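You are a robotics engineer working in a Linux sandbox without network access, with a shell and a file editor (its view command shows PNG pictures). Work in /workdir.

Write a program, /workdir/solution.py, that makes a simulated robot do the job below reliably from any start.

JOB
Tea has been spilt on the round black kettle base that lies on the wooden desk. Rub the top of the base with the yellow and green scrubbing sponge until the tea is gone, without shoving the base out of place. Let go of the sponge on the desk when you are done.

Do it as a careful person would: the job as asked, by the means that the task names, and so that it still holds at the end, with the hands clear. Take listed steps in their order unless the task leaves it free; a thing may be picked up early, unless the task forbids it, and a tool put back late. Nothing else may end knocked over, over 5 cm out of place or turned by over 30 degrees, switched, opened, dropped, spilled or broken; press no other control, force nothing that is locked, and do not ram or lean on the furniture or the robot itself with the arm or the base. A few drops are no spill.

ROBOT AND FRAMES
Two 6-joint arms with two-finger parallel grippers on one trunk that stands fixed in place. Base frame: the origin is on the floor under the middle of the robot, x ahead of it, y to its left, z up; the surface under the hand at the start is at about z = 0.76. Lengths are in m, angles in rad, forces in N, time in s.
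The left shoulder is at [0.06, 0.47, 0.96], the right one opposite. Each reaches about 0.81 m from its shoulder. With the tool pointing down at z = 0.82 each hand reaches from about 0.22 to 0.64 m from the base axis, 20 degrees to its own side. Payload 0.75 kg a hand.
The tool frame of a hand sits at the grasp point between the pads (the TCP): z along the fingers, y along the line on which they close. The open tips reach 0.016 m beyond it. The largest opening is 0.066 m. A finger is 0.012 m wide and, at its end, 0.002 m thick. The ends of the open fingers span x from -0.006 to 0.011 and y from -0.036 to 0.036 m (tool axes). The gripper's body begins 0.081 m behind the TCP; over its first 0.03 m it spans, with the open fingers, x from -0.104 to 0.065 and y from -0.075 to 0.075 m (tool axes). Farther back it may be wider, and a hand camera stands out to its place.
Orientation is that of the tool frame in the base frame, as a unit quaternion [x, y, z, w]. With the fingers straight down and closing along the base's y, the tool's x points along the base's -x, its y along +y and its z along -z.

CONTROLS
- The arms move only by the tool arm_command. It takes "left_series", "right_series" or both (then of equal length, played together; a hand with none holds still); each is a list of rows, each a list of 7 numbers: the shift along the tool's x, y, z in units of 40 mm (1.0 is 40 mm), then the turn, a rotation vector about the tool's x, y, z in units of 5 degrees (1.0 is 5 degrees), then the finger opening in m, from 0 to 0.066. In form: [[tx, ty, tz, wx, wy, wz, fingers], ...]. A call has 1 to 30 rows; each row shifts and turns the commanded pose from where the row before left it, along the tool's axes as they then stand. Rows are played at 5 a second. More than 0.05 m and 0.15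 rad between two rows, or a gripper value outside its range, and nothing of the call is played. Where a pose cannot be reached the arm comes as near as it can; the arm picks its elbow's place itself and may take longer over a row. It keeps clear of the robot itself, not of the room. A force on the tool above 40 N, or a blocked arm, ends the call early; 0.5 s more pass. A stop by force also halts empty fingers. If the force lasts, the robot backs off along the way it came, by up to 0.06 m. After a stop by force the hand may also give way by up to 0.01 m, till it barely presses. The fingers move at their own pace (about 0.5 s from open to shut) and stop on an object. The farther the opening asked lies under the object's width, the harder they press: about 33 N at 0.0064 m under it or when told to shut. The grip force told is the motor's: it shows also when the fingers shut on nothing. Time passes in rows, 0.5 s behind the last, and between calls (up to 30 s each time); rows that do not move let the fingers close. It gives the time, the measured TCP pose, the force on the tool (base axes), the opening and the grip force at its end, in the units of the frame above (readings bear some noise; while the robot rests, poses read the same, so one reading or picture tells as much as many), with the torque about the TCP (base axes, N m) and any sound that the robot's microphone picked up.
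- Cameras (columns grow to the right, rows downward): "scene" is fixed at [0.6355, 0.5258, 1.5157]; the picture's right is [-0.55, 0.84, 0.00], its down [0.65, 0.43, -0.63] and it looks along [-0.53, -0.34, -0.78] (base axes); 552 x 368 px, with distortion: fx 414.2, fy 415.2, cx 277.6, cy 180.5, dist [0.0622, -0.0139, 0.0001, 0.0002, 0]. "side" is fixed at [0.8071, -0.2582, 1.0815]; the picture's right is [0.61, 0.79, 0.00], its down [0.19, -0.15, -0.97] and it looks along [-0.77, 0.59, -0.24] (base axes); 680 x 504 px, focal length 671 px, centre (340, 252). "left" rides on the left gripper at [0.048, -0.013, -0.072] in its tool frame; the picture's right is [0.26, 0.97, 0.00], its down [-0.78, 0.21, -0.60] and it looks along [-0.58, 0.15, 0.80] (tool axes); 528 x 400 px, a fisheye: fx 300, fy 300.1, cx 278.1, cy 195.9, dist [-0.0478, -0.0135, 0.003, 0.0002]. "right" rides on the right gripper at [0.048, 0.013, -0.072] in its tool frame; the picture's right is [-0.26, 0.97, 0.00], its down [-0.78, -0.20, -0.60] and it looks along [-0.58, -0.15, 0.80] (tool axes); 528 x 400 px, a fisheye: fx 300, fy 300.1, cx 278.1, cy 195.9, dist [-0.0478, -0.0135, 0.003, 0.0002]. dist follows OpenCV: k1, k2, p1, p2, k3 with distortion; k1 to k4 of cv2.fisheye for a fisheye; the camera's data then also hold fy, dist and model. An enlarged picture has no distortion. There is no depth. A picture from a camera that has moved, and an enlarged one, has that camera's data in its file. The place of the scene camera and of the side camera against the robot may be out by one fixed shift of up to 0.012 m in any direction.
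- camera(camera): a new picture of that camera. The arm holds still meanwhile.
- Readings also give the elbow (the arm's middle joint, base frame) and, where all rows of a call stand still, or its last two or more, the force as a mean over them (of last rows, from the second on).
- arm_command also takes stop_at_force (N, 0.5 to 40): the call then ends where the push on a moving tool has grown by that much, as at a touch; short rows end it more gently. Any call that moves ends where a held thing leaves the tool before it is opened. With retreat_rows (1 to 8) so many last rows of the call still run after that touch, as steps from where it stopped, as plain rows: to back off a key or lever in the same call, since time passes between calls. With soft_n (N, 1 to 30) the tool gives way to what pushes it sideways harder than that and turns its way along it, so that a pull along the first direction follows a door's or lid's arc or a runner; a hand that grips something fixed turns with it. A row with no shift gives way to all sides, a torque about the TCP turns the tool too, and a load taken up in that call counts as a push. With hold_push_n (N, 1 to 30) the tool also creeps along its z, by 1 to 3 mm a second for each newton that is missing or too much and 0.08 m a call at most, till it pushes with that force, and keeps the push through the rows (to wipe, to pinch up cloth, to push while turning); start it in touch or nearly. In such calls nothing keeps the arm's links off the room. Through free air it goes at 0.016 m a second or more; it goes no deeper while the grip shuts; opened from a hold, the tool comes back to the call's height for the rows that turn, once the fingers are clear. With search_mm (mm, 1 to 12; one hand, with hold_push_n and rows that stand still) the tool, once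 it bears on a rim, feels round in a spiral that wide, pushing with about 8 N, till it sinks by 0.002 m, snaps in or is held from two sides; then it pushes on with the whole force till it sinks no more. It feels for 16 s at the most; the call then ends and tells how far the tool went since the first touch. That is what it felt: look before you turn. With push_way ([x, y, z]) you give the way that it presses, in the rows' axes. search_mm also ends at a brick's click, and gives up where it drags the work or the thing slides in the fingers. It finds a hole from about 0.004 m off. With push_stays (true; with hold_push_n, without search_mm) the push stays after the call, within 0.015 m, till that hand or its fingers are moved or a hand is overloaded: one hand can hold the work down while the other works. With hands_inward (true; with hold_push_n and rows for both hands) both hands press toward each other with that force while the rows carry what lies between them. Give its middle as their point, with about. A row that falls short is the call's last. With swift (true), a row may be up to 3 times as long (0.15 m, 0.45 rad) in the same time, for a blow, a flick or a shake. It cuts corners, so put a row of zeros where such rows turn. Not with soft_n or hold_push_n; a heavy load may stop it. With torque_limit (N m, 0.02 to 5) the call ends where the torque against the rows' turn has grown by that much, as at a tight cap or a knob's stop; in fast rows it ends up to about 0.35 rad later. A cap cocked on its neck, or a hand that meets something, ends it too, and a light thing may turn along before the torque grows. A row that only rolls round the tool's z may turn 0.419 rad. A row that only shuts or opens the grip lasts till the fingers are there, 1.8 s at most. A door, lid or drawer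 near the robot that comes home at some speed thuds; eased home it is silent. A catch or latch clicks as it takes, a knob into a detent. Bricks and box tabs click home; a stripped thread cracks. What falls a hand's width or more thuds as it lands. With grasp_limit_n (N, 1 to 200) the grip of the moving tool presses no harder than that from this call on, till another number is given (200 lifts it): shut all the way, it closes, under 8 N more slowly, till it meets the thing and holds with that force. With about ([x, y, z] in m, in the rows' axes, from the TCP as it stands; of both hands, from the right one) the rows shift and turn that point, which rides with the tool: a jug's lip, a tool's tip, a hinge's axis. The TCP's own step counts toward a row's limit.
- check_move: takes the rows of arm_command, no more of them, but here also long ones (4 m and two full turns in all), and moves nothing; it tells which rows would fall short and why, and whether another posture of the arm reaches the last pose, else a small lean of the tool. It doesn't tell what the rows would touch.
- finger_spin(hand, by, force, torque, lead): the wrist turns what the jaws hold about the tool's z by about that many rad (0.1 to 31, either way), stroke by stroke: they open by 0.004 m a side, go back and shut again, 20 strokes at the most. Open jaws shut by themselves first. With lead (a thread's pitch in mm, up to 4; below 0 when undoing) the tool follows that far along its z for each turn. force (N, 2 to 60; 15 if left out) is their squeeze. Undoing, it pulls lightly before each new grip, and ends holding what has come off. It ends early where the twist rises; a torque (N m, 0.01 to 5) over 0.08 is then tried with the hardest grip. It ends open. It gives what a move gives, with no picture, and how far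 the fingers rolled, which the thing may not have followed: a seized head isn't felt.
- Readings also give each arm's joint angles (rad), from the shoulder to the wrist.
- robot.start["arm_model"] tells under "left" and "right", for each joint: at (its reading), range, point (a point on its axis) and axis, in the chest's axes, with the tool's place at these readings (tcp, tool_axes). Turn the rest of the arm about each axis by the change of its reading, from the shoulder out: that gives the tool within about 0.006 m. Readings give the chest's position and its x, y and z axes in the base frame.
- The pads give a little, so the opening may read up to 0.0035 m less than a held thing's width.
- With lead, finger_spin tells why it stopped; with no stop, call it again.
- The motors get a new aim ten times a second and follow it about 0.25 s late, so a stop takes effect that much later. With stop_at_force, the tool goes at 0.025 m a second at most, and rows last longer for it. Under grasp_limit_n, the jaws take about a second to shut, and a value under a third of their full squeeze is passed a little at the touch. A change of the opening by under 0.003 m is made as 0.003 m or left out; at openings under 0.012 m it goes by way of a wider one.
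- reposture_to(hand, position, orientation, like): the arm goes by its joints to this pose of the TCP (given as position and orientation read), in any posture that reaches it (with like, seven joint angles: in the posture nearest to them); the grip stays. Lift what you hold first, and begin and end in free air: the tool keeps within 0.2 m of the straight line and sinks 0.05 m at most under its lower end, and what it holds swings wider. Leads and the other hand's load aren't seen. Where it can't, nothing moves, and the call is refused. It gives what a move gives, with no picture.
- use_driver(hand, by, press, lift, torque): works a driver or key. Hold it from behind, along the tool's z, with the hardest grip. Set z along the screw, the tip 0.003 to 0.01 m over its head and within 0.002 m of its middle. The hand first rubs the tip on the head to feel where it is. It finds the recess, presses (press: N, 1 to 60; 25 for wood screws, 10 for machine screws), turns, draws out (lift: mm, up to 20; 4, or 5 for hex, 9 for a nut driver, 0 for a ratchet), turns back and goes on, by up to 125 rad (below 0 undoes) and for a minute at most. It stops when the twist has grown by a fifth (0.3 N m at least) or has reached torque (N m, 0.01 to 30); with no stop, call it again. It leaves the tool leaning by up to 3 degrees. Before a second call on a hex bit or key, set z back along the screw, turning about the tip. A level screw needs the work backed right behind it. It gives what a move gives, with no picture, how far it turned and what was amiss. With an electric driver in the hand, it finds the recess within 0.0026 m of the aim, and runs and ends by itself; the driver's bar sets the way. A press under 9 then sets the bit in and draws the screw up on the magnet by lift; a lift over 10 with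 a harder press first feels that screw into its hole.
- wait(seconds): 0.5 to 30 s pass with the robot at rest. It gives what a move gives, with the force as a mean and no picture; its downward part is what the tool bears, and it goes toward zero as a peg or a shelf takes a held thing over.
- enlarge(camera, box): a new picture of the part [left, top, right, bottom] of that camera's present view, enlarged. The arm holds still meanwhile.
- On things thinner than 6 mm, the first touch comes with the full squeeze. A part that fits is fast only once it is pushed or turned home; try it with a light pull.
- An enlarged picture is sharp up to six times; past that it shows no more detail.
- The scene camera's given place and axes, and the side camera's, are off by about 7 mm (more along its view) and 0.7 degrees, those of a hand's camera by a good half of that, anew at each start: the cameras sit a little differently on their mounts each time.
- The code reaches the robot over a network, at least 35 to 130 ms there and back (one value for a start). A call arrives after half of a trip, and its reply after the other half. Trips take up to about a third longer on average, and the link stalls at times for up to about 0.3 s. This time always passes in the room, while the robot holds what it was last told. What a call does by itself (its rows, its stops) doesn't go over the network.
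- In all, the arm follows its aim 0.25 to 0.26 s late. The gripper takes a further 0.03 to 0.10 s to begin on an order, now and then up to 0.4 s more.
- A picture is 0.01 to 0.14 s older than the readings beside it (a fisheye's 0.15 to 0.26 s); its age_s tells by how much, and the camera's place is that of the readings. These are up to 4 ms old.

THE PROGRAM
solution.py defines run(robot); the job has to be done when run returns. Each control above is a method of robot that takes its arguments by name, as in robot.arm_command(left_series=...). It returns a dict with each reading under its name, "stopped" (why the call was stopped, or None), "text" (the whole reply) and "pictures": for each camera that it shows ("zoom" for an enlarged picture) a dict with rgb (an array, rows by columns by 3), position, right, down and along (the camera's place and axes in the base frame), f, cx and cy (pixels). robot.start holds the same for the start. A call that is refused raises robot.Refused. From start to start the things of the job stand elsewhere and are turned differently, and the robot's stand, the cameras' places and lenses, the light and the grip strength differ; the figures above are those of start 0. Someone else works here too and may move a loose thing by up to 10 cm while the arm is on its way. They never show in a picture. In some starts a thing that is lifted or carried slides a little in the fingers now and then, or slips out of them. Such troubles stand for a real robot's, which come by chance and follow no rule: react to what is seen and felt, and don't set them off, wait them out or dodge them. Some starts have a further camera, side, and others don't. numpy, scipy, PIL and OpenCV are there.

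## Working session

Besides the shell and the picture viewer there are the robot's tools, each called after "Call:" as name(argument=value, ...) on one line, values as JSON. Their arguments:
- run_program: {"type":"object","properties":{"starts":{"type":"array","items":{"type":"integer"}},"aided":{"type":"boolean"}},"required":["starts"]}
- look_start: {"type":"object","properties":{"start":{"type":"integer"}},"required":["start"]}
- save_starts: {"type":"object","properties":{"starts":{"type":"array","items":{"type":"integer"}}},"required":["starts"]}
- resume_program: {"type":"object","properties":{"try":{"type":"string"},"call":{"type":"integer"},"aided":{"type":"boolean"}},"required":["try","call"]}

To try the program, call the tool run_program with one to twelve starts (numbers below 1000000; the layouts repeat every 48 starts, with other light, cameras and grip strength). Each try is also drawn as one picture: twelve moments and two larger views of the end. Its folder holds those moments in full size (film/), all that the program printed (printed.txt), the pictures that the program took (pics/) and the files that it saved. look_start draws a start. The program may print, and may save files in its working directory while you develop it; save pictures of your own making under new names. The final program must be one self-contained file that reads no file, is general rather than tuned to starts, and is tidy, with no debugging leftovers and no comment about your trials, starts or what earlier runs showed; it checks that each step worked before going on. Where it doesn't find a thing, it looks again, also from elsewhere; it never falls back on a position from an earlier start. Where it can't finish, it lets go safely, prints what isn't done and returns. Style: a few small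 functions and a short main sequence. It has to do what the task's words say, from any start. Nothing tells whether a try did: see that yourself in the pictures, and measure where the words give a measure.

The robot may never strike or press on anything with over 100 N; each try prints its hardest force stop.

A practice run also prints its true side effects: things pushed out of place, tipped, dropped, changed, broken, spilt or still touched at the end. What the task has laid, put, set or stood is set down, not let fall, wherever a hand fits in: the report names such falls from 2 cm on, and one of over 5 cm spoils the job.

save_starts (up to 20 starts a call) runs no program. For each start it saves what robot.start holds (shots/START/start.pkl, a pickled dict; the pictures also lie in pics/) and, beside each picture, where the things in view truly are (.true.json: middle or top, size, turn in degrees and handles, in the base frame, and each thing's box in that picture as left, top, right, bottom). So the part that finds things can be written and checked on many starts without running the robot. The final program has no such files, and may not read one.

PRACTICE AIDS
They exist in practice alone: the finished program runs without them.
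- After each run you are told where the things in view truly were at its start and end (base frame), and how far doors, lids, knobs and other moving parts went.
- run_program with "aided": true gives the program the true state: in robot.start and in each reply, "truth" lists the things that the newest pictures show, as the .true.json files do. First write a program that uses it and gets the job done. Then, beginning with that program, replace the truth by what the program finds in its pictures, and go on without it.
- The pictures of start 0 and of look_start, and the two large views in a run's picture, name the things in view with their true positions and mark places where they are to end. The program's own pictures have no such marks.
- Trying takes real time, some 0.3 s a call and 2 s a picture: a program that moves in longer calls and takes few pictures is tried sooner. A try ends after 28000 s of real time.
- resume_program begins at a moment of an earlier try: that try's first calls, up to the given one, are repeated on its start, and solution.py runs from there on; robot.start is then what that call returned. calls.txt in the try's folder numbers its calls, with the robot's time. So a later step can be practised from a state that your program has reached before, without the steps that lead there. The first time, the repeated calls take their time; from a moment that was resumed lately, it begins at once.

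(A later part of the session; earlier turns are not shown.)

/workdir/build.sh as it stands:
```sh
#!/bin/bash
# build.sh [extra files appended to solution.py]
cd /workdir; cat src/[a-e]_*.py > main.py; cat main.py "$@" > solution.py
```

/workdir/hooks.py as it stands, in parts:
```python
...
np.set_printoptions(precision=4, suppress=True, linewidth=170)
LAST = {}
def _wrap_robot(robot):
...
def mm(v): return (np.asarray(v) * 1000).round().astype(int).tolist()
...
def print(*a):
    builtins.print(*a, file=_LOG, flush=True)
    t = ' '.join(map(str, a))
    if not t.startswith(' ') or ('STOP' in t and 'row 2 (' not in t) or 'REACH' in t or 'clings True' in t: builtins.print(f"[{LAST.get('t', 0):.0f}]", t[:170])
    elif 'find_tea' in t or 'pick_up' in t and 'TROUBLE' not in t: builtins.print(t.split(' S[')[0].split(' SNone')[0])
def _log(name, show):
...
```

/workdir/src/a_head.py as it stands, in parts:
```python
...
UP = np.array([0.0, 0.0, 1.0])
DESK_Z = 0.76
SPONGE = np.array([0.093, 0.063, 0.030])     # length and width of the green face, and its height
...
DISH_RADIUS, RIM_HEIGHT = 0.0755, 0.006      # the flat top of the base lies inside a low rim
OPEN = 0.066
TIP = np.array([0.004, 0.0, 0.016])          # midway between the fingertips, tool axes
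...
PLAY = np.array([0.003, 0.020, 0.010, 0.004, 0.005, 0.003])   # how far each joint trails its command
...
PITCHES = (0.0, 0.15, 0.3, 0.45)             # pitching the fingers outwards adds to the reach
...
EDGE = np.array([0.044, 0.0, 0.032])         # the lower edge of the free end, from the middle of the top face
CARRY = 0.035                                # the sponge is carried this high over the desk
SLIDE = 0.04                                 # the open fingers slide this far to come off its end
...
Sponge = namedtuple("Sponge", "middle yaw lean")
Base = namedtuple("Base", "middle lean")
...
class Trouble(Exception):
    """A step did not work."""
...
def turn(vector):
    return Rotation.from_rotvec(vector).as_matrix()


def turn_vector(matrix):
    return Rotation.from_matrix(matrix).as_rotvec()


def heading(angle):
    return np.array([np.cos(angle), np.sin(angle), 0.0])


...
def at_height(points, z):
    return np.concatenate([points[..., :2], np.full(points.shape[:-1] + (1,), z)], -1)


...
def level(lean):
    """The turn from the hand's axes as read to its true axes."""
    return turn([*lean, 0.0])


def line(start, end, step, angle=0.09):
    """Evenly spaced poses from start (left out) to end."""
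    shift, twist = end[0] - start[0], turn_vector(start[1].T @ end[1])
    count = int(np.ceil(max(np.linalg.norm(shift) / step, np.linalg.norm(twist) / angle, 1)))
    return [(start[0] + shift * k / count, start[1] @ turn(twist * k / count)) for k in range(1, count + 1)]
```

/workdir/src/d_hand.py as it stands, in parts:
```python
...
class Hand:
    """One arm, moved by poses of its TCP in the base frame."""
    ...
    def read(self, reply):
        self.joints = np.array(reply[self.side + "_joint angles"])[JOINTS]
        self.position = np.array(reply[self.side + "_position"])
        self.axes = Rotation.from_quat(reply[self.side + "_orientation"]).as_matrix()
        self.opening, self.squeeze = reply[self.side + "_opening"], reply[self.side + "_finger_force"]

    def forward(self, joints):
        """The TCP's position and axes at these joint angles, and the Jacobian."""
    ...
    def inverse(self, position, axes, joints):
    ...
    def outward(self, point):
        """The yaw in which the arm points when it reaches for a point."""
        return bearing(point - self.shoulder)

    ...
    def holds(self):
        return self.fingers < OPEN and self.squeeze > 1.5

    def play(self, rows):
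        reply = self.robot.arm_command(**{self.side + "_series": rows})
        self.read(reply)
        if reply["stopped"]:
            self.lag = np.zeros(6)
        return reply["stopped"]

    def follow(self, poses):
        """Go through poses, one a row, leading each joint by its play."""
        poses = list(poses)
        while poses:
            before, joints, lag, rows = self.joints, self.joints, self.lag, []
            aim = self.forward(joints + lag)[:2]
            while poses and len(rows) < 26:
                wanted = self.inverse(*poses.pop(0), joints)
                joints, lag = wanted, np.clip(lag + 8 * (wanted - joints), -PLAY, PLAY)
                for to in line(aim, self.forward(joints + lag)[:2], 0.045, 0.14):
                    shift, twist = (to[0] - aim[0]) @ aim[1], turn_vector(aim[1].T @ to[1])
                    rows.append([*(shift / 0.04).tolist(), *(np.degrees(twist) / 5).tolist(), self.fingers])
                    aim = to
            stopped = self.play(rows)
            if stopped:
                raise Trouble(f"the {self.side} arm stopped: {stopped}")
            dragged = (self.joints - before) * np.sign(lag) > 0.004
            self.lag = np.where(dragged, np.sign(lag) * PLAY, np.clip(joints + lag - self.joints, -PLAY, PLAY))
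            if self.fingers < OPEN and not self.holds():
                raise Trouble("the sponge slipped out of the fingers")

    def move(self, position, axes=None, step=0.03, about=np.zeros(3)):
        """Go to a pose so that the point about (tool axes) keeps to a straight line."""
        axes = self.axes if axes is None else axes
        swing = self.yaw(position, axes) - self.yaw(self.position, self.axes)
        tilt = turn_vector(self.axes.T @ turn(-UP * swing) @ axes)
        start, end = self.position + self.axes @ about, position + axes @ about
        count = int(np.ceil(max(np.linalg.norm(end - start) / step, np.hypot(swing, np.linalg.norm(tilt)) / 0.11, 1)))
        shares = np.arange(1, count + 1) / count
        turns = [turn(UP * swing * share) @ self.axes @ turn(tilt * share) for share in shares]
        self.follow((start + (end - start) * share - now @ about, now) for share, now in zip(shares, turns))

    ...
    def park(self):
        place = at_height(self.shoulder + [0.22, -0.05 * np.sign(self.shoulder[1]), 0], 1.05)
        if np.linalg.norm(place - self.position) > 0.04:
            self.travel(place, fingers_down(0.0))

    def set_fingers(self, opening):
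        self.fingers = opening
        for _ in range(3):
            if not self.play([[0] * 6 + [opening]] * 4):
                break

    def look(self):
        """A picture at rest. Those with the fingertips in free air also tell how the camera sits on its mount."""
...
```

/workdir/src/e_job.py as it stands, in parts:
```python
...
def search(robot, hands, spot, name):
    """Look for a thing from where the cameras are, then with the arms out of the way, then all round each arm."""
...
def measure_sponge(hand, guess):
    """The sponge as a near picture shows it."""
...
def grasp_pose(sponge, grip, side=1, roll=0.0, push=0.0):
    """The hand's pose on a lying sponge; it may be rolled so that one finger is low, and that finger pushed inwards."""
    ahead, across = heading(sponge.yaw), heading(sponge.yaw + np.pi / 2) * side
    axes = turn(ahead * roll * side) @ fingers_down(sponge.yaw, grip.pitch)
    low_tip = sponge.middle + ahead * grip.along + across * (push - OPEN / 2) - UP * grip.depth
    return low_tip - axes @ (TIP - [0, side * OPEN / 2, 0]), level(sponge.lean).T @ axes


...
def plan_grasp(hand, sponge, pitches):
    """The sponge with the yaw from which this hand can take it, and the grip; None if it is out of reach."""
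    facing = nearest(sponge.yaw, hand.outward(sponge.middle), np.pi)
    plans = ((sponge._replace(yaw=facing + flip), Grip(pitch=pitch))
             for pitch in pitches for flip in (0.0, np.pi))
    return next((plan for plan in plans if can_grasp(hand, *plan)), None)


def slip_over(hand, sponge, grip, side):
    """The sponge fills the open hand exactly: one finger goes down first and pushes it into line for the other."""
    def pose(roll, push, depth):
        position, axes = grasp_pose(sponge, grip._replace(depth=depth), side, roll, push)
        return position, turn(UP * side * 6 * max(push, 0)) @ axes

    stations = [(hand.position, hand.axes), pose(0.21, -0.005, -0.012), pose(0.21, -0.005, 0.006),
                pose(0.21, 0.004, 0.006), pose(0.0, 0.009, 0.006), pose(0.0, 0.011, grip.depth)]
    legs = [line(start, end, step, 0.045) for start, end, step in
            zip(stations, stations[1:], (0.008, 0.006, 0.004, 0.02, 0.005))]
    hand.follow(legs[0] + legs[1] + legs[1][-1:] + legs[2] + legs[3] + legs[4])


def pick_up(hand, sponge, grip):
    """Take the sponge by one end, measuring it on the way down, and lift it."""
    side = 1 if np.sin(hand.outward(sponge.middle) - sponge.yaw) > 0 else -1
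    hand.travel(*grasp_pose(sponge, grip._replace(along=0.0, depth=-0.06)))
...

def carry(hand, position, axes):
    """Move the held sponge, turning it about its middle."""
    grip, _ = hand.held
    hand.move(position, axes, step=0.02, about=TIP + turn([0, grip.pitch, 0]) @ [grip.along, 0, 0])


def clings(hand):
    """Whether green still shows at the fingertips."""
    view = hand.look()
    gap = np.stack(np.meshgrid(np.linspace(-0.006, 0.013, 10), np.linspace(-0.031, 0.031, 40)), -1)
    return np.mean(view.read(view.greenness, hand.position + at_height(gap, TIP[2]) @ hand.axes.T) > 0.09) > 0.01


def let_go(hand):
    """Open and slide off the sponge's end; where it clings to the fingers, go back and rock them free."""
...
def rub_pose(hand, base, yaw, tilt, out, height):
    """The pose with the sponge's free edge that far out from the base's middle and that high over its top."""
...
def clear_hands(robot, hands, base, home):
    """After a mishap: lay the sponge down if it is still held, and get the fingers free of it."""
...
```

```bash
cd /workdir && ls runs | tail -20; cat runs/023_start22/log.txt | cut -c1-200
```

```text
010_start3
011_start3
012_start3
013_start3
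014_start3
015_start3
016_start3
017_start3
018_start3
019_start3
020_start3
021_start22
021_start27
022_start22
023_start0
023_start11
023_start22
023_start33
023_start46
023_start8
 t8 fit_base [541, 174, 783] [-0.2, -0.6] n25 e0.45 S[387, -119, 776, 792] B([540, 170], -90.0)
 t11 fit_base [544, 173, 783] [-0.2, -1.0] n27 e0.44 S[387, -119, 776, 792] B([540, 170], -90.0)
 t14 fit_base [539, 173, 782] [0.2, -0.0] n27 e0.41 S[387, -119, 776, 792] B([540, 170], -90.0)
 t14 find_tea 2508 [-42, -1, -6]
 t24 fit_sponge [386, -119, 791] 3 [0.2, 1.4] e0.30 n148 S[387, -119, 776, 792] B([540, 170], -90.0)
 t27 fit_sponge [385, -118, 790] 3 [0.9, 0.9] e0.31 n214 S[387, -119, 776, 792] B([540, 170], -90.0)
 t33 fit_sponge [384, -111, 791] 11 [1.2, 0.7] e0.43 n145 S[384, -113, 776, 792] B([540, 170], -90.0)
   STOP stopped in row 2 (right hand): the held thing left the tool; the commanded pose is now the measured one
 t37 pick_up right [30, 19, 0] 6.8 shift[5, 0, 1] S[383, -111, 805, 823] B([540, 170], -90.0)
 t37 free_place [375, 0, 790] 157 [1.2, 0.7]
   STOP stopped in row 2 (right hand): the held thing left the tool; the commanded pose is now the measured one
Beginning again: the right arm stopped: stopped in row 2 (right hand): the held thing left the tool; the commanded pose is now the measured one.
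 t40 free_place [385, -135, 790] 10 [1.2, 0.7]
 t48 clings False S[394, -136, 776, 792] B([540, 170], -90.0)
 t62 fit_base [541, 173, 785] [-0.4, -0.8] n26 e0.49 S[394, -136, 776, 792] B([540, 170], -90.0)
 t64 fit_base [545, 173, 784] [-0.3, -1.3] n27 e0.39 S[394, -136, 776, 792] B([540, 170], -90.0)
 t68 fit_base [539, 173, 782] [0.1, 0.1] n26 e0.41 S[394, -136, 776, 792] B([540, 170], -90.0)
 t68 find_tea 2503 [-42, -1, -6]
 t78 fit_sponge [393, -137, 791] 14 [0.2, 1.3] e0.28 n144 S[394, -136, 776, 792] B([540, 170], -90.0)
 t80 fit_sponge [393, -136, 790] 14 [0.9, 0.7] e0.31 n201 S[394, -136, 776, 792] B([540, 170], -90.0)
 t86 fit_sponge [393, -128, 791] 21 [1.6, 0.4] e0.49 n144 S[392, -130, 776, 792] B([540, 170], -90.0)
   STOP stopped in row 2 (right hand): the held thing left the tool; the commanded pose is now the measured one
 t91 pick_up right [28, 23, 0] 7.7 shift[5, 0, 1] S[390, -132, 806, 823] B([540, 170], -90.0)
 t91 free_place [375, 0, 790] 168 [1.6, 0.4]
 t104 clings False S[370, -1, 776, 792] B([540, 170], -90.0)
 t122 fit_sponge [375, 3, 792] 170 [1.7, -2.5] e0.53 n175 S[370, -1, 776, 792] B([540, 170], -90.0)
 t124 fit_sponge [372, 1, 793] 171 [-0.8, -0.0] e0.58 n211 S[370, -1, 776, 792] B([540, 170], -90.0)
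 t126 fit_sponge [372, 0, 793] 171 [-1.0, -0.1] e0.52 n204 S[370, -1, 776, 792] B([540, 170], -90.0)
 t128 fit_sponge [372, 1, 793] 171 [-0.9, -0.1] e0.51 n203 S[370, -1, 776, 792] B([540, 170], -90.0)
 t134 fit_sponge [371, -9, 791] 177 [1.5, 0.7] e0.94 n133 S[371, -12, 776, 792] B([540, 170], -90.0)
   STOP stopped in row 2 (left hand): the held thing left the tool; the commanded pose is now the measured one
 t138 pick_up left [21, 15, 0] 6.0 shift[1, 0, -1] S[370, -13, 801, 821] B([540, 170], -90.0)
 t138 plan_strokes [[-26.9, 15.5], [-2.0, 15.5], [2.9, 15.5], [27.8, 15.5]]
 t145 fit_base [549, 180, 782] [-0.1, -1.0] n16 e0.54 S[550, 162, 815, 844] B([545, 180], -94.0)
 t156 fit_base [548, 180, 781] [-0.3, -1.3] n16 e0.53 S[563, 179, 820, 847] B([543, 180], -94.0)
 t166 fit_base [546, 180, 781] [-0.3, -0.8] n16 e0.56 S[563, 181, 815, 843] B([542, 181], -94.0)
 t177 fit_base [535, 182, 785] [1.0, 3.3] n16 e0.57 S[560, 188, 819, 847] B([541, 181], -94.0)
 t186 free_place [430, 35, 790] 28 [1.5, 0.7]
 t197 clings True S[451, 43, 786, 812] B([540, 180], -94.0)
 t207 clings False S[438, 30, 776, 792] B([540, 180], -94.0)
 t214 fit_base [539, 183, 783] [-0.2, -0.3] n30 e0.39 S[438, 30, 776, 792] B([540, 180], -94.0)
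 t217 fit_base [544, 184, 784] [-0.1, -1.2] n25 e0.41 S[438, 30, 776, 792] B([540, 180], -94.0)
 t221 fit_base [539, 184, 783] [0.4, -0.1] n28 e0.40 S[438, 30, 776, 792] B([540, 180], -94.0)
 t221 find_tea 256 [-13, -54, -6]
 t228 fit_sponge [441, 33, 791] 24 [0.8, -0.9] e0.33 n105 S[438, 30, 776, 792] B([540, 180], -94.0)
 t230 fit_sponge [438, 31, 791] 25 [-1.3, -0.1] e0.66 n164 S[438, 30, 776, 792] B([540, 180], -94.0)
 t232 fit_sponge [438, 31, 791] 25 [-1.6, -0.0] e0.62 n154 S[438, 30, 776, 792] B([540, 180], -94.0)
 t234 fit_sponge [438, 31, 791] 25 [-1.4, 0.1] e0.71 n170 S[438, 30, 776, 792] B([540, 180], -94.0)
 t240 fit_sponge [440, 25, 790] 19 [5.3, -1.4] e8.62 n162 S[439, 22, 776, 792] B([540, 180], -94.0)
 t240 pick_up TROUBLE the sponge does not lie as it did S[439, 22, 776, 792] B([540, 180], -94.0)
Beginning again: the sponge does not lie as it did.
 t245 clings False S[440, 22, 776, 792] B([540, 180], -94.0)
 t256 fit_base [539, 183, 783] [-0.2, -0.2] n31 e0.41 S[440, 22, 776, 792] B([540, 180], -94.0)
 t258 fit_base [543, 185, 784] [-0.0, -1.0] n28 e0.41 S[440, 22, 776, 792] B([540, 180], -94.0)
 t262 fit_base [539, 184, 782] [0.4, -0.1] n29 e0.41 S[440, 22, 776, 792] B([540, 180], -94.0)
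 t262 find_tea 301 [-10, -44, -6]
 t269 fit_sponge [442, 25, 791] 20 [0.8, -1.1] e0.35 n108 S[440, 22, 776, 792] B([540, 180], -94.0)
 t272 fit_sponge [438, 24, 791] 20 [0.0, 0.2] e0.52 n153 S[440, 22, 776, 792] B([540, 180], -94.0)
 t274 fit_sponge [438, 24, 791] 20 [-0.4, 0.3] e0.64 n161 S[440, 22, 776, 792] B([540, 180], -94.0)
 t280 fit_sponge [441, 15, 791] 11 [4.7, -1.3] e8.07 n189 S[441, 13, 777, 795] B([540, 180], -94.0)
 t280 pick_up TROUBLE the sponge does not lie as it did S[441, 13, 777, 795] B([540, 180], -94.0)
Beginning again: the sponge does not lie as it did.
 t284 clings False S[440, 11, 776, 792] B([540, 180], -94.0)
 t295 fit_base [539, 183, 782] [-0.1, -0.1] n29 e0.41 S[440, 11, 776, 792] B([540, 180], -94.0)
 t298 fit_base [543, 184, 783] [-0.1, -0.9] n28 e0.40 S[440, 11, 776, 792] B([540, 180], -94.0)
 t302 fit_base [539, 184, 783] [0.5, -0.1] n28 e0.42 S[440, 11, 776, 792] B([540, 180], -94.0)
 t302 find_tea 281 [-13, -47, -6]
Beginning again: the sponge lies out of reach.
 t313 fit_base [538, 183, 782] [-0.2, 0.1] n29 e0.38 S[440, 11, 776, 792] B([540, 180], -94.0)
 t316 fit_base [542, 183, 783] [-0.2, -0.8] n28 e0.37 S[440, 11, 776, 792] B([540, 180], -94.0)
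 t320 fit_base [538, 184, 783] [0.5, 0.1] n30 e0.42 S[440, 11, 776, 792] B([540, 180], -94.0)
 t320 find_tea 208 [-13, -51, -6]
Beginning again: the sponge lies out of reach.
 t332 fit_base [540, 182, 782] [-0.3, -0.3] n29 e0.43 S[440, 11, 776, 792] B([540, 180], -94.0)
 t334 fit_base [542, 184, 784] [-0.0, -0.9] n27 e0.39 S[440, 11, 776, 792] B([540, 180], -94.0)
 t338 fit_base [538, 184, 782] [0.3, 0.1] n30 e0.39 S[440, 11, 776, 792] B([540, 180], -94.0)
 t338 find_tea 265 [-8, -50, -6]
Beginning again: the sponge lies out of reach.
 t350 fit_base [540, 181, 784] [-0.9, -0.4] n28 e0.47 S[440, 11, 776, 792] B([540, 180], -94.0)
 t352 fit_base [542, 183, 783] [-0.1, -0.7] n27 e0.42 S[440, 11, 776, 792] B([540, 180], -94.0)
 t356 fit_base [539, 184, 782] [0.5, 0.0] n29 e0.41 S[440, 11, 776, 792] B([540, 180], -94.0)
 t356 find_tea 236 [-15, -45, -6]
Beginning again: the sponge lies out of reach.
 t367 fit_base [539, 183, 782] [-0.2, 0.0] n29 e0.39 S[440, 11, 776, 792] B([540, 180], -94.0)
 t370 fit_base [543, 185, 785] [0.1, -1.1] n27 e0.41 S[440, 11, 776, 792] B([540, 180], -94.0)
 t374 fit_base [538, 184, 783] [0.4, 0.2] n30 e0.41 S[440, 11, 776, 792] B([540, 180], -94.0)
 t374 find_tea 237 [-18, -41, -6]
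Not done: the base is not seen to be clean, nor the sponge to lie on the desk.
```

```bash
cd /workdir && cat runs/023_start11/log.txt | cut -c1-200; cat runs/023_start11/calls.txt | cut -c1-150 | head -120; cat mont.py
```

```text
 t8 fit_base [390, 65, 783] [-1.4, 1.2] n27 e0.40 S[373, -135, 776, 792] B([390, 70], -90.0)
 t11 fit_base [391, 66, 783] [-1.5, 1.1] n29 e0.36 S[373, -135, 776, 792] B([390, 70], -90.0)
 t15 fit_base [389, 63, 781] [-1.7, 2.0] n32 e0.46 S[373, -135, 776, 792] B([390, 70], -90.0)
 t15 find_tea 2379 [-40, 1, -6]
 t24 fit_sponge [373, -136, 789] 137 [1.2, 1.9] e0.28 n111 S[373, -135, 776, 792] B([390, 70], -90.0)
 t27 fit_sponge [372, -132, 789] 137 [0.7, 0.9] e0.34 n185 S[373, -135, 776, 792] B([390, 70], -90.0)
 t29 fit_sponge [372, -132, 789] 137 [1.2, 0.8] e0.31 n220 S[373, -135, 776, 792] B([390, 70], -90.0)
 t35 fit_sponge [375, -124, 790] 145 [1.8, 1.7] e0.40 n141 S[375, -127, 776, 792] B([390, 70], -90.0)
 t38 pick_up right [32, 21, 0] 6.4 shift[2, -5, 3] S[373, -124, 808, 825] B([390, 70], -90.0)
 t38 free_place [255, -50, 790] -24 [1.8, 1.7]
 t47 clings False S[253, -55, 776, 792] B([390, 70], -90.0)
 t62 fit_sponge [251, -58, 791] 160 [-0.3, 2.1] e0.72 n157 S[253, -55, 776, 792] B([390, 70], -90.0)
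 t64 fit_sponge [250, -58, 791] 160 [-0.8, 3.2] e0.59 n180 S[253, -55, 776, 792] B([390, 70], -90.0)
 t66 fit_sponge [250, -58, 791] 160 [-0.6, 3.0] e0.60 n182 S[253, -55, 776, 792] B([390, 70], -90.0)
 t72 fit_sponge [249, -67, 790] 167 [1.3, 2.6] e0.92 n129 S[252, -62, 776, 792] B([390, 70], -90.0)
 t75 pick_up left [24, 16, 0] 6.0 shift[-7, -2, 4] S[250, -62, 801, 821] B([390, 70], -90.0)
 t75 plan_strokes [[-36.2, 15.5], [-6.4, 15.5], [23.4, 15.5]]
 t82 fit_base [397, 75, 781] [-1.8, 2.1] n14 e0.53 S[401, 54, 815, 844] B([395, 79], -92.0)
 t84 fit_base [398, 72, 781] [-3.2, 1.3] n14 e0.50 S[412, 67, 818, 848] B([395, 79], -92.0)
 t95 fit_base [394, 77, 783] [-1.8, 2.1] n14 e0.53 S[415, 74, 817, 845] B([394, 79], -93.0)
 t106 fit_base [389, 80, 784] [-0.1, 3.1] n13 e0.52 S[411, 87, 819, 848] B([394, 79], -93.0)
 t115 free_place [275, -60, 790] 23 [1.3, 2.6]
 t125 clings True S[317, -44, 786, 813] B([394, 79], -93.0)
 t135 clings True S[319, -42, 797, 834] B([394, 79], -93.0)
 t145 clings True S[295, -65, 793, 825] B([394, 79], -93.0)
 t155 clings True S[295, -65, 793, 825] B([394, 79], -93.0)
Beginning again: the sponge clings to the fingers.
 t167 clings True S[295, -65, 793, 825] B([394, 79], -93.0)
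 t177 clings True S[295, -65, 793, 825] B([394, 79], -93.0)
 t188 clings True S[296, -65, 793, 825] B([394, 79], -93.0)
 t198 clings True S[295, -63, 793, 825] B([394, 79], -93.0)
While clearing the left hand: the sponge clings to the fingers.
 t210 clings True S[295, -63, 793, 825] B([394, 79], -93.0)
 t220 clings True S[295, -63, 793, 825] B([394, 79], -93.0)
 t231 clings True S[295, -63, 793, 825] B([394, 79], -93.0)
 t241 clings True S[295, -63, 793, 825] B([394, 79], -93.0)
While clearing the left hand: the sponge clings to the fingers.
 t253 clings True S[296, -63, 793, 825] B([394, 79], -93.0)
 t263 clings True S[294, -63, 793, 825] B([394, 79], -93.0)
 t273 clings True S[294, -63, 793, 825] B([394, 79], -93.0)
 t284 clings True S[294, -63, 793, 825] B([394, 79], -93.0)
While clearing the left hand: the sponge clings to the fingers.
 t298 fit_base [394, 74, 782] [-1.4, 1.3] n29 e0.40 S[293, -61, 793, 825] B([394, 79], -93.0)
 t301 fit_base [393, 76, 782] [-1.5, 1.4] n30 e0.39 S[293, -61, 793, 825] B([394, 79], -93.0)
 t305 fit_base [391, 74, 780] [-1.4, 2.6] n30 e0.49 S[293, -61, 793, 825] B([394, 79], -93.0)
 t305 find_tea 54 [-18, -3, -6]
Beginning again: the sponge is nowhere to be seen.
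 t354 fit_base [393, 74, 783] [-1.6, 1.3] n27 e0.40 S[293, -61, 793, 825] B([394, 79], -93.0)
 t356 fit_base [393, 75, 783] [-1.8, 1.3] n31 e0.39 S[293, -61, 793, 825] B([394, 79], -93.0)
 t360 fit_base [391, 74, 780] [-1.3, 2.5] n29 e0.47 S[293, -61, 793, 825] B([394, 79], -93.0)
 t360 find_tea 46 [-16, -19, -6]
Beginning again: the sponge is nowhere to be seen.
 t409 fit_base [393, 76, 782] [-1.0, 1.3] n27 e0.43 S[293, -61, 793, 825] B([394, 79], -93.0)
 t412 fit_base [393, 76, 782] [-1.6, 1.4] n29 e0.39 S[293, -61, 793, 825] B([394, 79], -93.0)
 t416 fit_base [391, 75, 780] [-1.1, 2.2] n28 e0.56 S[293, -61, 793, 825] B([394, 79], -93.0)
 t416 find_tea 38 [-9, -11, -6]
Beginning again: the sponge is nowhere to be seen.
 t465 fit_base [393, 75, 782] [-1.2, 1.3] n28 e0.44 S[293, -61, 793, 825] B([394, 79], -93.0)
 t467 fit_base [393, 75, 782] [-1.9, 1.3] n31 e0.38 S[293, -61, 793, 825] B([394, 79], -93.0)
 t471 fit_base [392, 75, 781] [-1.1, 2.1] n29 e0.48 S[293, -61, 793, 825] B([394, 79], -93.0)
 t471 find_tea 49 [-18, -1, -6]
Beginning again: the sponge is nowhere to be seen.
 t520 fit_base [393, 75, 782] [-1.2, 1.3] n28 e0.42 S[293, -61, 793, 825] B([394, 79], -93.0)
 t522 fit_base [393, 76, 782] [-1.6, 1.5] n31 e0.38 S[293, -61, 793, 825] B([394, 79], -93.0)
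 t526 fit_base [391, 73, 781] [-1.5, 2.3] n28 e0.49 S[293, -61, 793, 825] B([394, 79], -93.0)
 t526 find_tea 42 [-22, -15, -6]
Beginning again: the sponge is nowhere to be seen.
 t575 fit_base [393, 76, 783] [-1.1, 1.4] n29 e0.45 S[293, -61, 793, 825] B([394, 79], -93.0)
 t578 fit_base [393, 75, 782] [-1.7, 1.4] n31 e0.39 S[293, -61, 793, 825] B([394, 79], -93.0)
 t582 fit_base [391, 74, 780] [-1.4, 2.4] n29 e0.45 S[293, -61, 793, 825] B([394, 79], -93.0)
 t582 find_tea 49 [-24, -26, -6]
Beginning again: the sponge is nowhere to be seen.
 t630 fit_base [392, 76, 781] [-1.0, 1.7] n30 e0.43 S[293, -61, 793, 825] B([394, 79], -93.0)
 t633 fit_base [392, 76, 782] [-1.5, 1.6] n31 e0.39 S[293, -61, 793, 825] B([394, 79], -93.0)
 t637 fit_base [390, 74, 781] [-1.4, 2.5] n30 e0.46 S[293, -61, 793, 825] B([394, 79], -93.0)
 t637 find_tea 58 [-17, -17, -6]
Beginning again: the sponge is nowhere to be seen.
 t686 fit_base [394, 76, 782] [-1.2, 1.2] n28 e0.43 S[293, -61, 793, 825] B([394, 79], -93.0)
 t688 fit_base [393, 75, 783] [-1.9, 1.3] n31 e0.39 S[293, -61, 793, 825] B([394, 79], -93.0)
 t692 fit_base [391, 74, 781] [-1.3, 2.3] n29 e0.49 S[293, -61, 793, 825] B([394, 79], -93.0)
 t692 find_tea 53 [-16, -22, -6]
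Not done: the base is not seen to be clean, nor the sponge to lie on the desk.
1 0.1 s camera
2 0.2 s camera
3 1.3 s wait
4 1.4 s camera
5 2.5 s wait
6 2.6 s camera
7 4.5 s arm_command
8 6.9 s arm_command
9 8.0 s wait
10 8.0 s camera
11 9.7 s arm_command
12 10.8 s wait
13 10.8 s camera
14 13.5 s arm_command
15 14.6 s wait
16 14.7 s camera
17 14.8 s camera
18 14.9 s camera
19 16.0 s wait
20 16.1 s camera
21 17.1 s wait
22 17.2 s camera
23 20.1 s arm_command
24 22.2 s arm_command
25 23.4 s arm_command
26 24.5 s wait
27 24.6 s camera
28 25.8 s arm_command
29 26.9 s wait
30 27.0 s camera
31 27.8 s arm_command
32 28.9 s wait
33 29.0 s camera
34 33.8 s arm_command
35 34.9 s wait
36 34.9 s camera
37 36.6 s arm_command
38 37.9 s arm_command
39 38.1 s camera
40 38.1 s camera
41 40.4 s arm_command
42 42.0 s arm_command
43 43.6 s arm_command
44 46.0 s arm_command
45 47.0 s wait
46 47.1 s camera
47 48.5 s arm_command
48 51.1 s arm_command
49 56.9 s arm_command
50 58.9 s arm_command
51 60.5 s arm_command
52 61.5 s wait
53 61.6 s camera
54 62.8 s arm_command
55 63.9 s wait
56 64.0 s camera
57 64.8 s arm_command
58 65.9 s wait
59 66.0 s camera
60 70.8 s arm_command
61 71.9 s wait
62 71.9 s camera
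63 73.6 s arm_command
64 75.0 s arm_command
65 80.8 s arm_command
66 81.8 s wait
67 81.9 s camera
68 82.7 s arm_command
69 83.8 s wait
70 83.9 s camera
71 88.3 s arm_command
72 92.4 s arm_command
73 94.0 s arm_command
74 95.1 s wait
75 95.1 s camera
76 99.5 s arm_command
77 103.5 s arm_command
78 105.1 s arm_command
79 106.2 s wait
80 106.3 s camera
81 110.8 s arm_command
82 114.8 s arm_command
83 114.9 s camera
84 115.0 s camera
85 118.0 s arm_command
86 119.8 s arm_command
87 121.4 s arm_command
88 123.8 s arm_command
89 124.8 s wait
90 124.9 s camera
91 126.7 s arm_command
92 128.1 s arm_command
93 130.1 s arm_command
94 131.4 s arm_command
95 133.8 s arm_command
96 134.9 s wait
97 135.0 s camera
98 136.7 s arm_command
99 138.1 s arm_command
100 140.0 s arm_command
101 141.4 s arm_command
102 144.0 s arm_command
103 145.1 s wait
104 145.2 s camera
105 146.9 s arm_command
106 148.4 s arm_command
107 150.4 s arm_command
108 151.8 s arm_command
109 154.4 s arm_command
110 155.4 s wait
111 155.5 s camera
112 157.3 s arm_command
113 158.7 s arm_command
114 160.7 s arm_command
115 162.1 s arm_command
116 163.5 s arm_command
117 165.9 s arm_command
118 167.0 s wait
119 167.1 s camera
120 168.9 s arm_command
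import sys,glob,cv2,numpy as np
# mont.py out cols width files...
out,cols,w=sys.argv[1],int(sys.argv[2]),int(sys.argv[3]); ims=[]
for f in sys.argv[4:]:
    im=cv2.imread(f); im=cv2.resize(im,(w,int(w*im.shape[0]/im.shape[1])),interpolation=cv2.INTER_AREA)
    cv2.putText(im,'/'.join(f.split('/')[-3::2])[:-4] if 'runs' in f else f.split('/')[-1][:-4],(3,14),0,0.45,(255,255,0),1); ims.append(im)
h=max(i.shape[0] for i in ims); ims=[np.pad(i,((0,h-i.shape[0]),(0,0),(0,0))) for i in ims]
while len(ims)%cols: ims.append(ims[0]*0)
cv2.imwrite(out,np.vstack([np.hstack(ims[i:i+cols]) for i in range(0,len(ims),cols)]))
```

```bash
cd /workdir && ls runs/023_start11/pics | head -60; ls runs/023_start11/film; ls runs/023_start11
```

```text
000_left.json
000_left.png
000_right.json
000_right.png
000_scene.json
000_scene.png
000_side.json
000_side.png
001_scene.json
001_scene.png
002_side.json
002_side.png
004_left.json
004_left.png
006_right.json
006_right.png
011_left.json
011_left.png
014_left.json
014_left.png
018_left.json
018_left.png
019_scene.json
019_scene.png
020_side.json
020_side.png
022_left.json
022_left.png
024_right.json
024_right.png
030_right.json
030_right.png
034_right.json
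034_right.png
037_right.json
037_right.png
041_right.json
041_right.png
044_scene.json
044_scene.png
045_side.json
045_side.png
052_right.json
052_right.png
061_left.json
061_left.png
065_left.json
065_left.png
068_left.json
068_left.png
072_left.json
072_left.png
078_left.json
078_left.png
081_left.json
081_left.png
088_left.json
088_left.png
095_left.json
095_left.png
00_0s.png
01_38s.png
02_94s.png
03_144s.png
04_226s.png
05_329s.png
06_421s.png
07_477s.png
08_532s.png
09_587s.png
10_643s.png
11_695s.png
calls.txt
film
film.png
log.txt
pics
printed.txt
solution.py
```

```bash
cd /workdir && P=runs/023_start11/pics; python3 mont.py my/a.png 3 528 $P/037_right.png $P/041_right.png $P/052_right.png $P/068_left.png $P/072_left.png $P/078_left.png $P/045_side.png $P/09[89]_side.png $P/10[0-9]_left.png; ls $P | sed -n 60,80p
```

```text
095_left.png
099_scene.json
099_scene.png
100_side.json
100_side.png
107_left.json
107_left.png
116_left.json
116_left.png
124_left.json
124_left.png
132_left.json
132_left.png
141_left.json
141_left.png
149_left.json
149_left.png
157_left.json
157_left.png
165_left.json
165_left.png[ WARN:0@0.051] global loadsave.cpp:275 findDecoder imread_('runs/023_start11/pics/09[89]_side.png'): can't open/read file: check file path/integrity
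Traceback (most recent call last):
  File "/workdir/mont.py", line 5, in <module>
    im=cv2.imread(f); im=cv2.resize(im,(w,int(w*im.shape[0]/im.shape[1])),interpolation=cv2.INTER_AREA)
                                                ^^^^^^^^
AttributeError: 'NoneType' object has no attribute 'shape'
```

View /workdir/my/a.png

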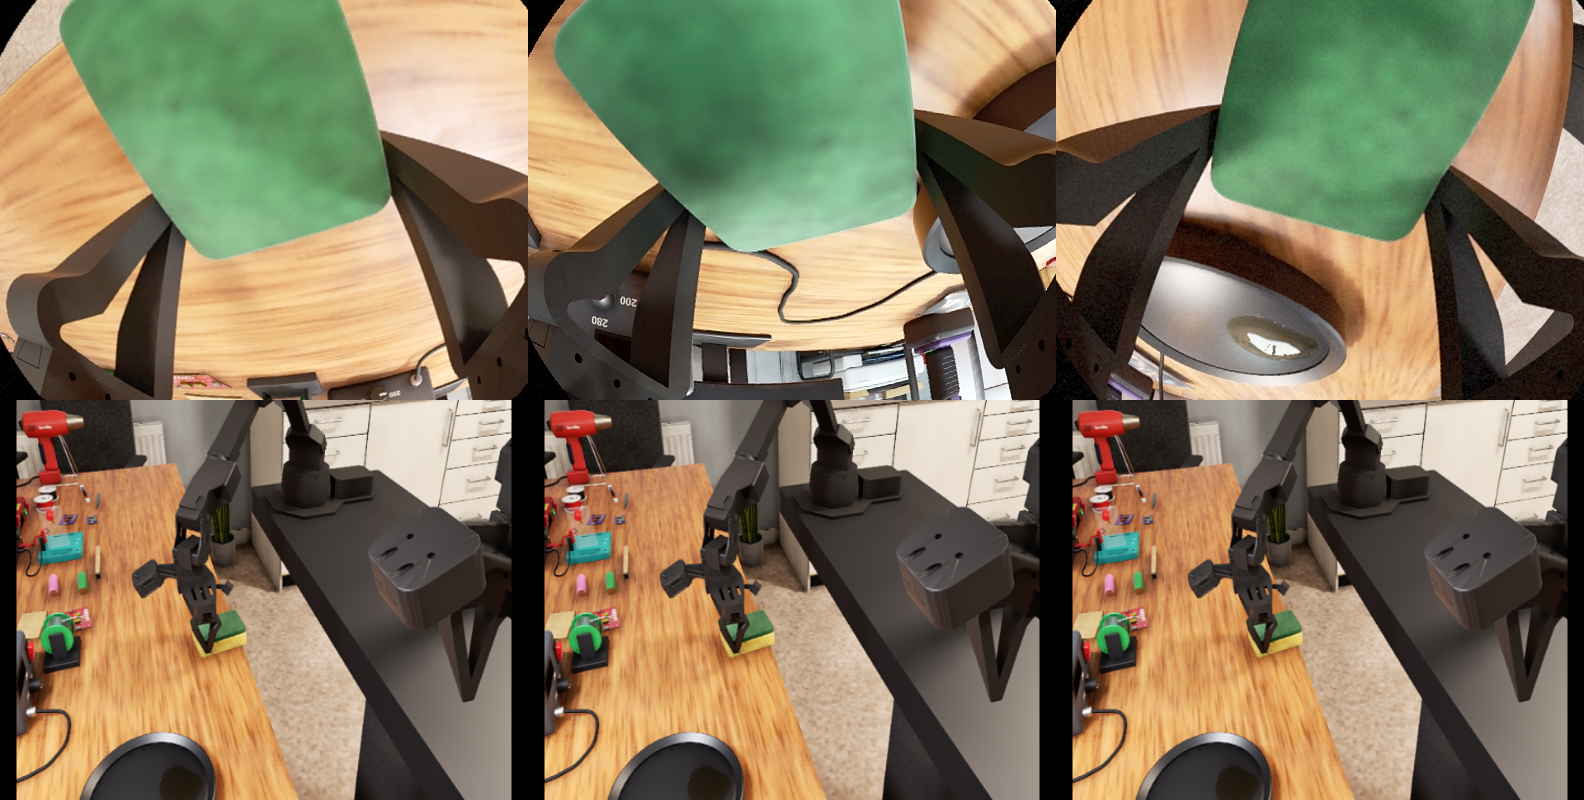

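```bash
cd /workdir && P=runs/023_start11/pics; python3 mont.py my/a.png 3 528 $P/037_right.png $P/041_right.png $P/052_right.png $P/068_left.png $P/072_left.png $P/078_left.png $P/100_side.png $P/107_left.png $P/116_left.png
```

```text
(no output)
```

View /workdir/my/a.png

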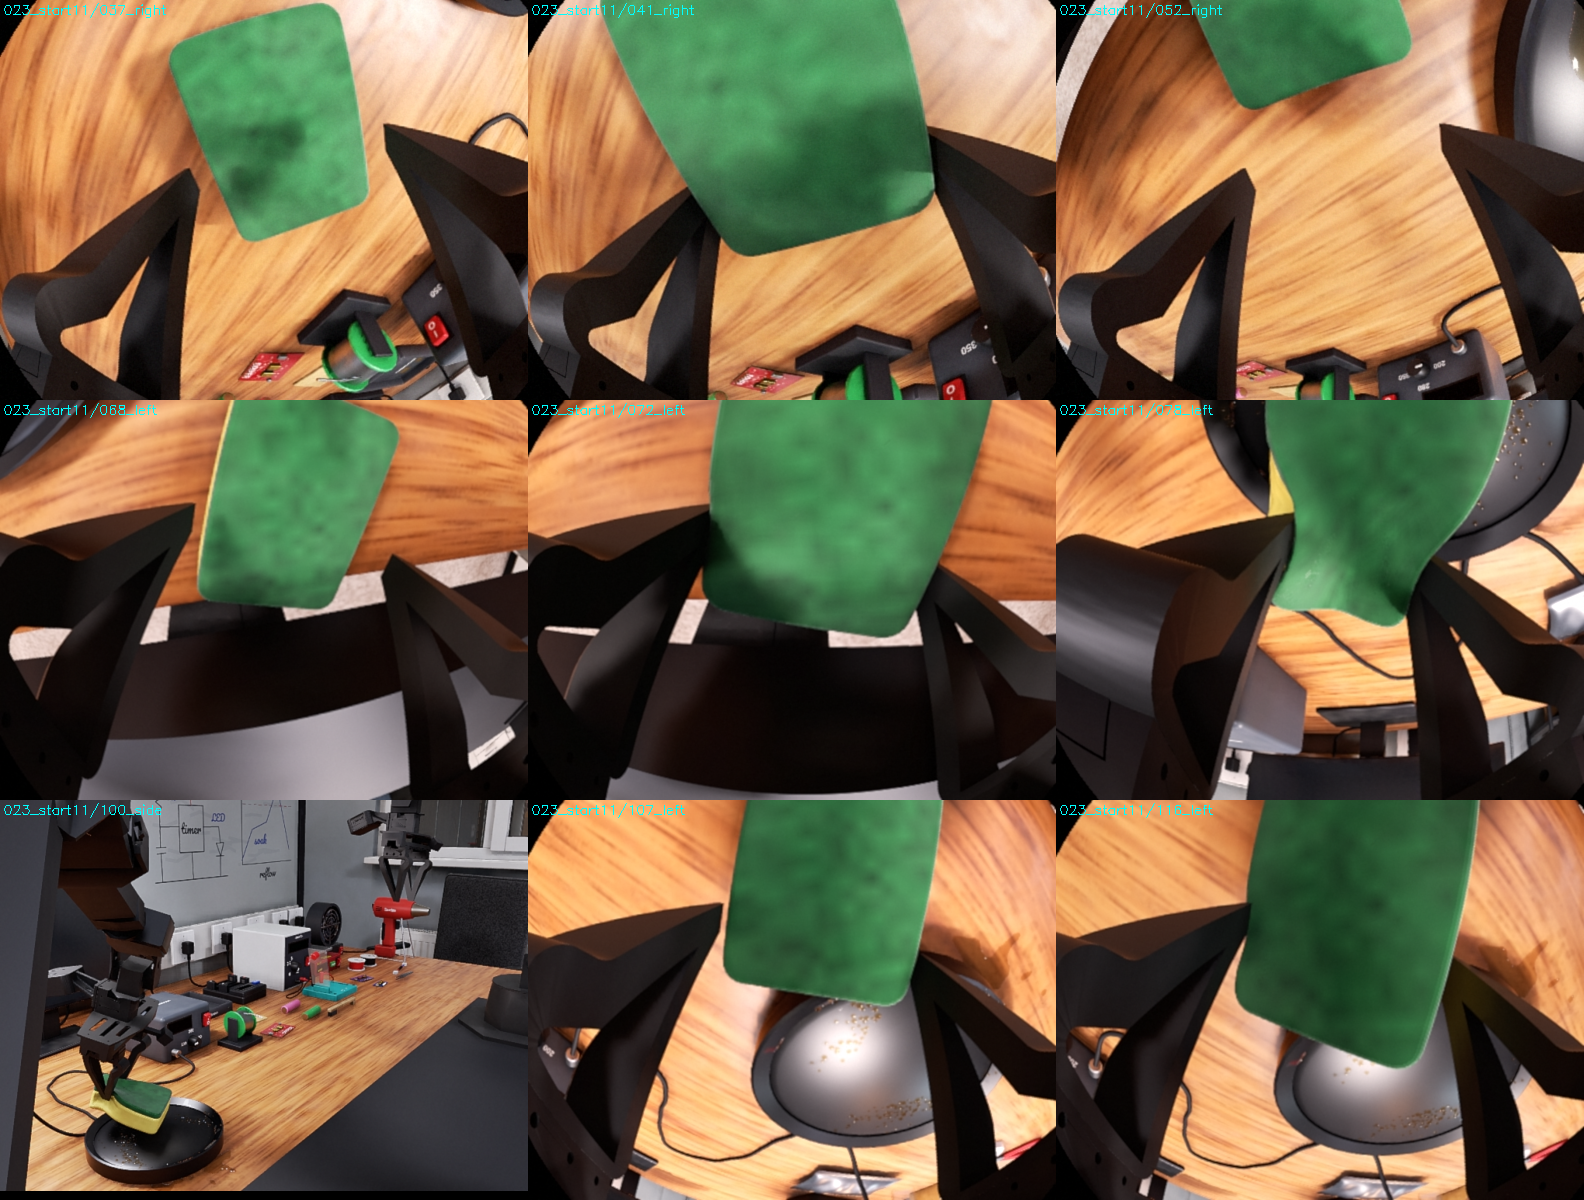

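```bash
cd /workdir && python3 - <<'E'
import re
s=open('src/d_hand.py').read()
old=s[s.index("    def follow(self, poses):"):s.index("    def move(self")]
new='''    def follow(self, poses):
        """Go through poses, one a row, leading each joint by its play."""
        poses, stops = list(poses), 0
        while poses:
            before, joints, lag, rows, count = self.joints, self.joints, self.lag, [], 0
            aim = self.forward(joints + lag)[:2]
            while count < len(poses) and len(rows) < 26:
                wanted = self.inverse(*poses[count], joints)
                joints, lag, count = wanted, np.clip(lag + 8 * (wanted - joints), -PLAY, PLAY), count + 1
                for to in line(aim, self.forward(joints + lag)[:2], 0.045, 0.14):
                    shift, twist = (to[0] - aim[0]) @ aim[1], turn_vector(aim[1].T @ to[1])
                    rows.append([*(shift / 0.04).tolist(), *(np.degrees(twist) / 5).tolist(), self.fingers])
                    aim = to
            stopped = self.play(rows)
            if self.fingers < OPEN and not self.holds():
                raise Trouble("the sponge slipped out of the fingers")
            if not stopped:
                dragged = (self.joints - before) * np.sign(lag) > 0.004
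                self.lag = np.where(dragged, np.sign(lag) * PLAY, np.clip(joints + lag - self.joints, -PLAY, PLAY))
            elif "held thing" in stopped and stops < 8:     # a soft thing that shifts in the fingers stops the arm too
                count, stops = np.argmin([np.linalg.norm(pose[0] - self.position) + 0.1 * np.linalg.norm(
                    pose[1] - self.axes) for pose in poses[:count]]), stops + 1
            else:
                raise Trouble(f"the {self.side} arm stopped: {stopped}")
            poses = poses[count:]

'''
s=s.replace(old,new); open('src/d_hand.py','w').write(s)
s=open('src/e_job.py').read()
old=s[s.index("    slip_over(hand, sponge, grip, side)\n"):s.index("def carry(")]
new='''    slip_over(hand, sponge, grip, side)
    for _ in range(3):
        sponge = measure_sponge(hand, sponge)
        tip = hand.position + level(sponge.lean) @ hand.axes @ TIP
        along, across, height = (tip - sponge.middle) @ turn(UP * sponge.yaw)
        if abs(along - grip.along) > 0.01 or abs(across) > 0.005 or abs(height + grip.depth) > 0.012:
            raise Trouble("the fingers did not get round the sponge")
        if height + grip.depth < 0.002:
            break
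        hand.move(hand.position - UP * (height + grip.depth), step=0.003)
    hand.held = grip._replace(along=along, depth=-height), sponge.lean
    hand.set_fingers(SQUEEZE)
    hand.move(hand.position + UP * CARRY, step=0.01)


'''
s=s.replace(old,new); open('src/e_job.py','w').write(s)
E
sed -i 's/^CARRY = 0.035 /CARRY = 0.06  /' src/a_head.py
cat > x2.py <<'E'

def run(robot):
    global SQUEEZE
    robot = _wrap_robot(robot)
    hands = [Hand(robot, "left"), Hand(robot, "right")]
    hand = hands[1]; hands[0].park()
    for sq in (0.052, 0.046, 0.040, 0.052, 0.046, 0.040):
        SQUEEZE = sq
        try:
            robot.camera(camera='scene'); s = LAST['sponge']
            if s['top_z'] > 0.797: print('not flat'); return
            sponge = search(robot, hands, spot_sponge, "sponge")
            plan = plan_grasp(hand, sponge, PITCHES)
            pick_up(hand, *plan)
            grip, lean = hand.held
            hand.look(); s = LAST['sponge']; f0 = hand.squeeze
            tip = hand.position + level(lean) @ hand.axes @ TIP
            droop = tip[2] + grip.depth - 0.016 - s['centre'][2]
            if sq == 0.052 and not SUM: SUM.append(plan[0].middle)
            home = SUM[0]; yaw = hand.outward(home)
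            fake = Base(at_height(home, DESK_Z + RIM_HEIGHT), lean)
            carry(hand, *rub_pose(hand, fake, yaw, 0.27, 0.02, 0.02))
            for k in range(2):
                outs = np.linspace(0.0, 0.06, 12)
                hand.follow([rub_pose(hand, fake, yaw, 0.27, 0.0, h) for h in np.linspace(0.014, -0.006, 5)] + [rub_pose(hand, fake, yaw, 0.27, o, -0.006) for o in outs])
                hand.follow([rub_pose(hand, fake, yaw, 0.27, o, -0.01) for o in outs[::-1]] + [rub_pose(hand, fake, yaw, 0.27, 0.0, h) for h in (0.0, 0.01, 0.02)])
            place = Sponge(at_height(home, DESK_Z + SPONGE[2]), yaw, lean)
            position, axes = grasp_pose(place, grip)
            carry(hand, position + UP * CARRY, axes)
            hand.look(); f1 = hand.squeeze
            hand.move(position - UP * 0.001, axes, step=0.008)
            hand.set_fingers(OPEN); hand.held = None
            hand.look(); s0 = np.array(LAST['sponge']['centre'])
            position, axes = hand.position, hand.axes
            hand.move(position + heading(yaw) * SLIDE + UP * 0.035, axes, step=0.006)
            c = clings(hand); s1 = np.array(LAST['sponge']['centre'])
            print(f"R sq{sq} grip{mm(grip)} F{f0},{f1} droop{mm(droop)} at_open z{mm(s0[2])} cling {c} moved{mm((s1 - s0) @ turn(UP * yaw))}")
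            if c:
                hand.move(position, axes); let_go(hand)
        except Trouble as e:
            print('T', sq, e)
            clear_hands(robot, hands, Base(np.array([0.5, 0.3, 0.78]), np.zeros(2)), SUM[0] if SUM else sponge.middle)
E
sed -i "s/elif 'find_tea' in t or 'pick_up' in t and 'TROUBLE' not in t/elif not QUIET and ('find_tea' in t or 'pick_up' in t and 'TROUBLE' not in t)/; s/^LAST = {}/LAST = {}; QUIET = False/" hooks.py; echo "QUIET = True" >> x2.py; ./build.sh hooks.py x2.py
```

```text
(no output)
```

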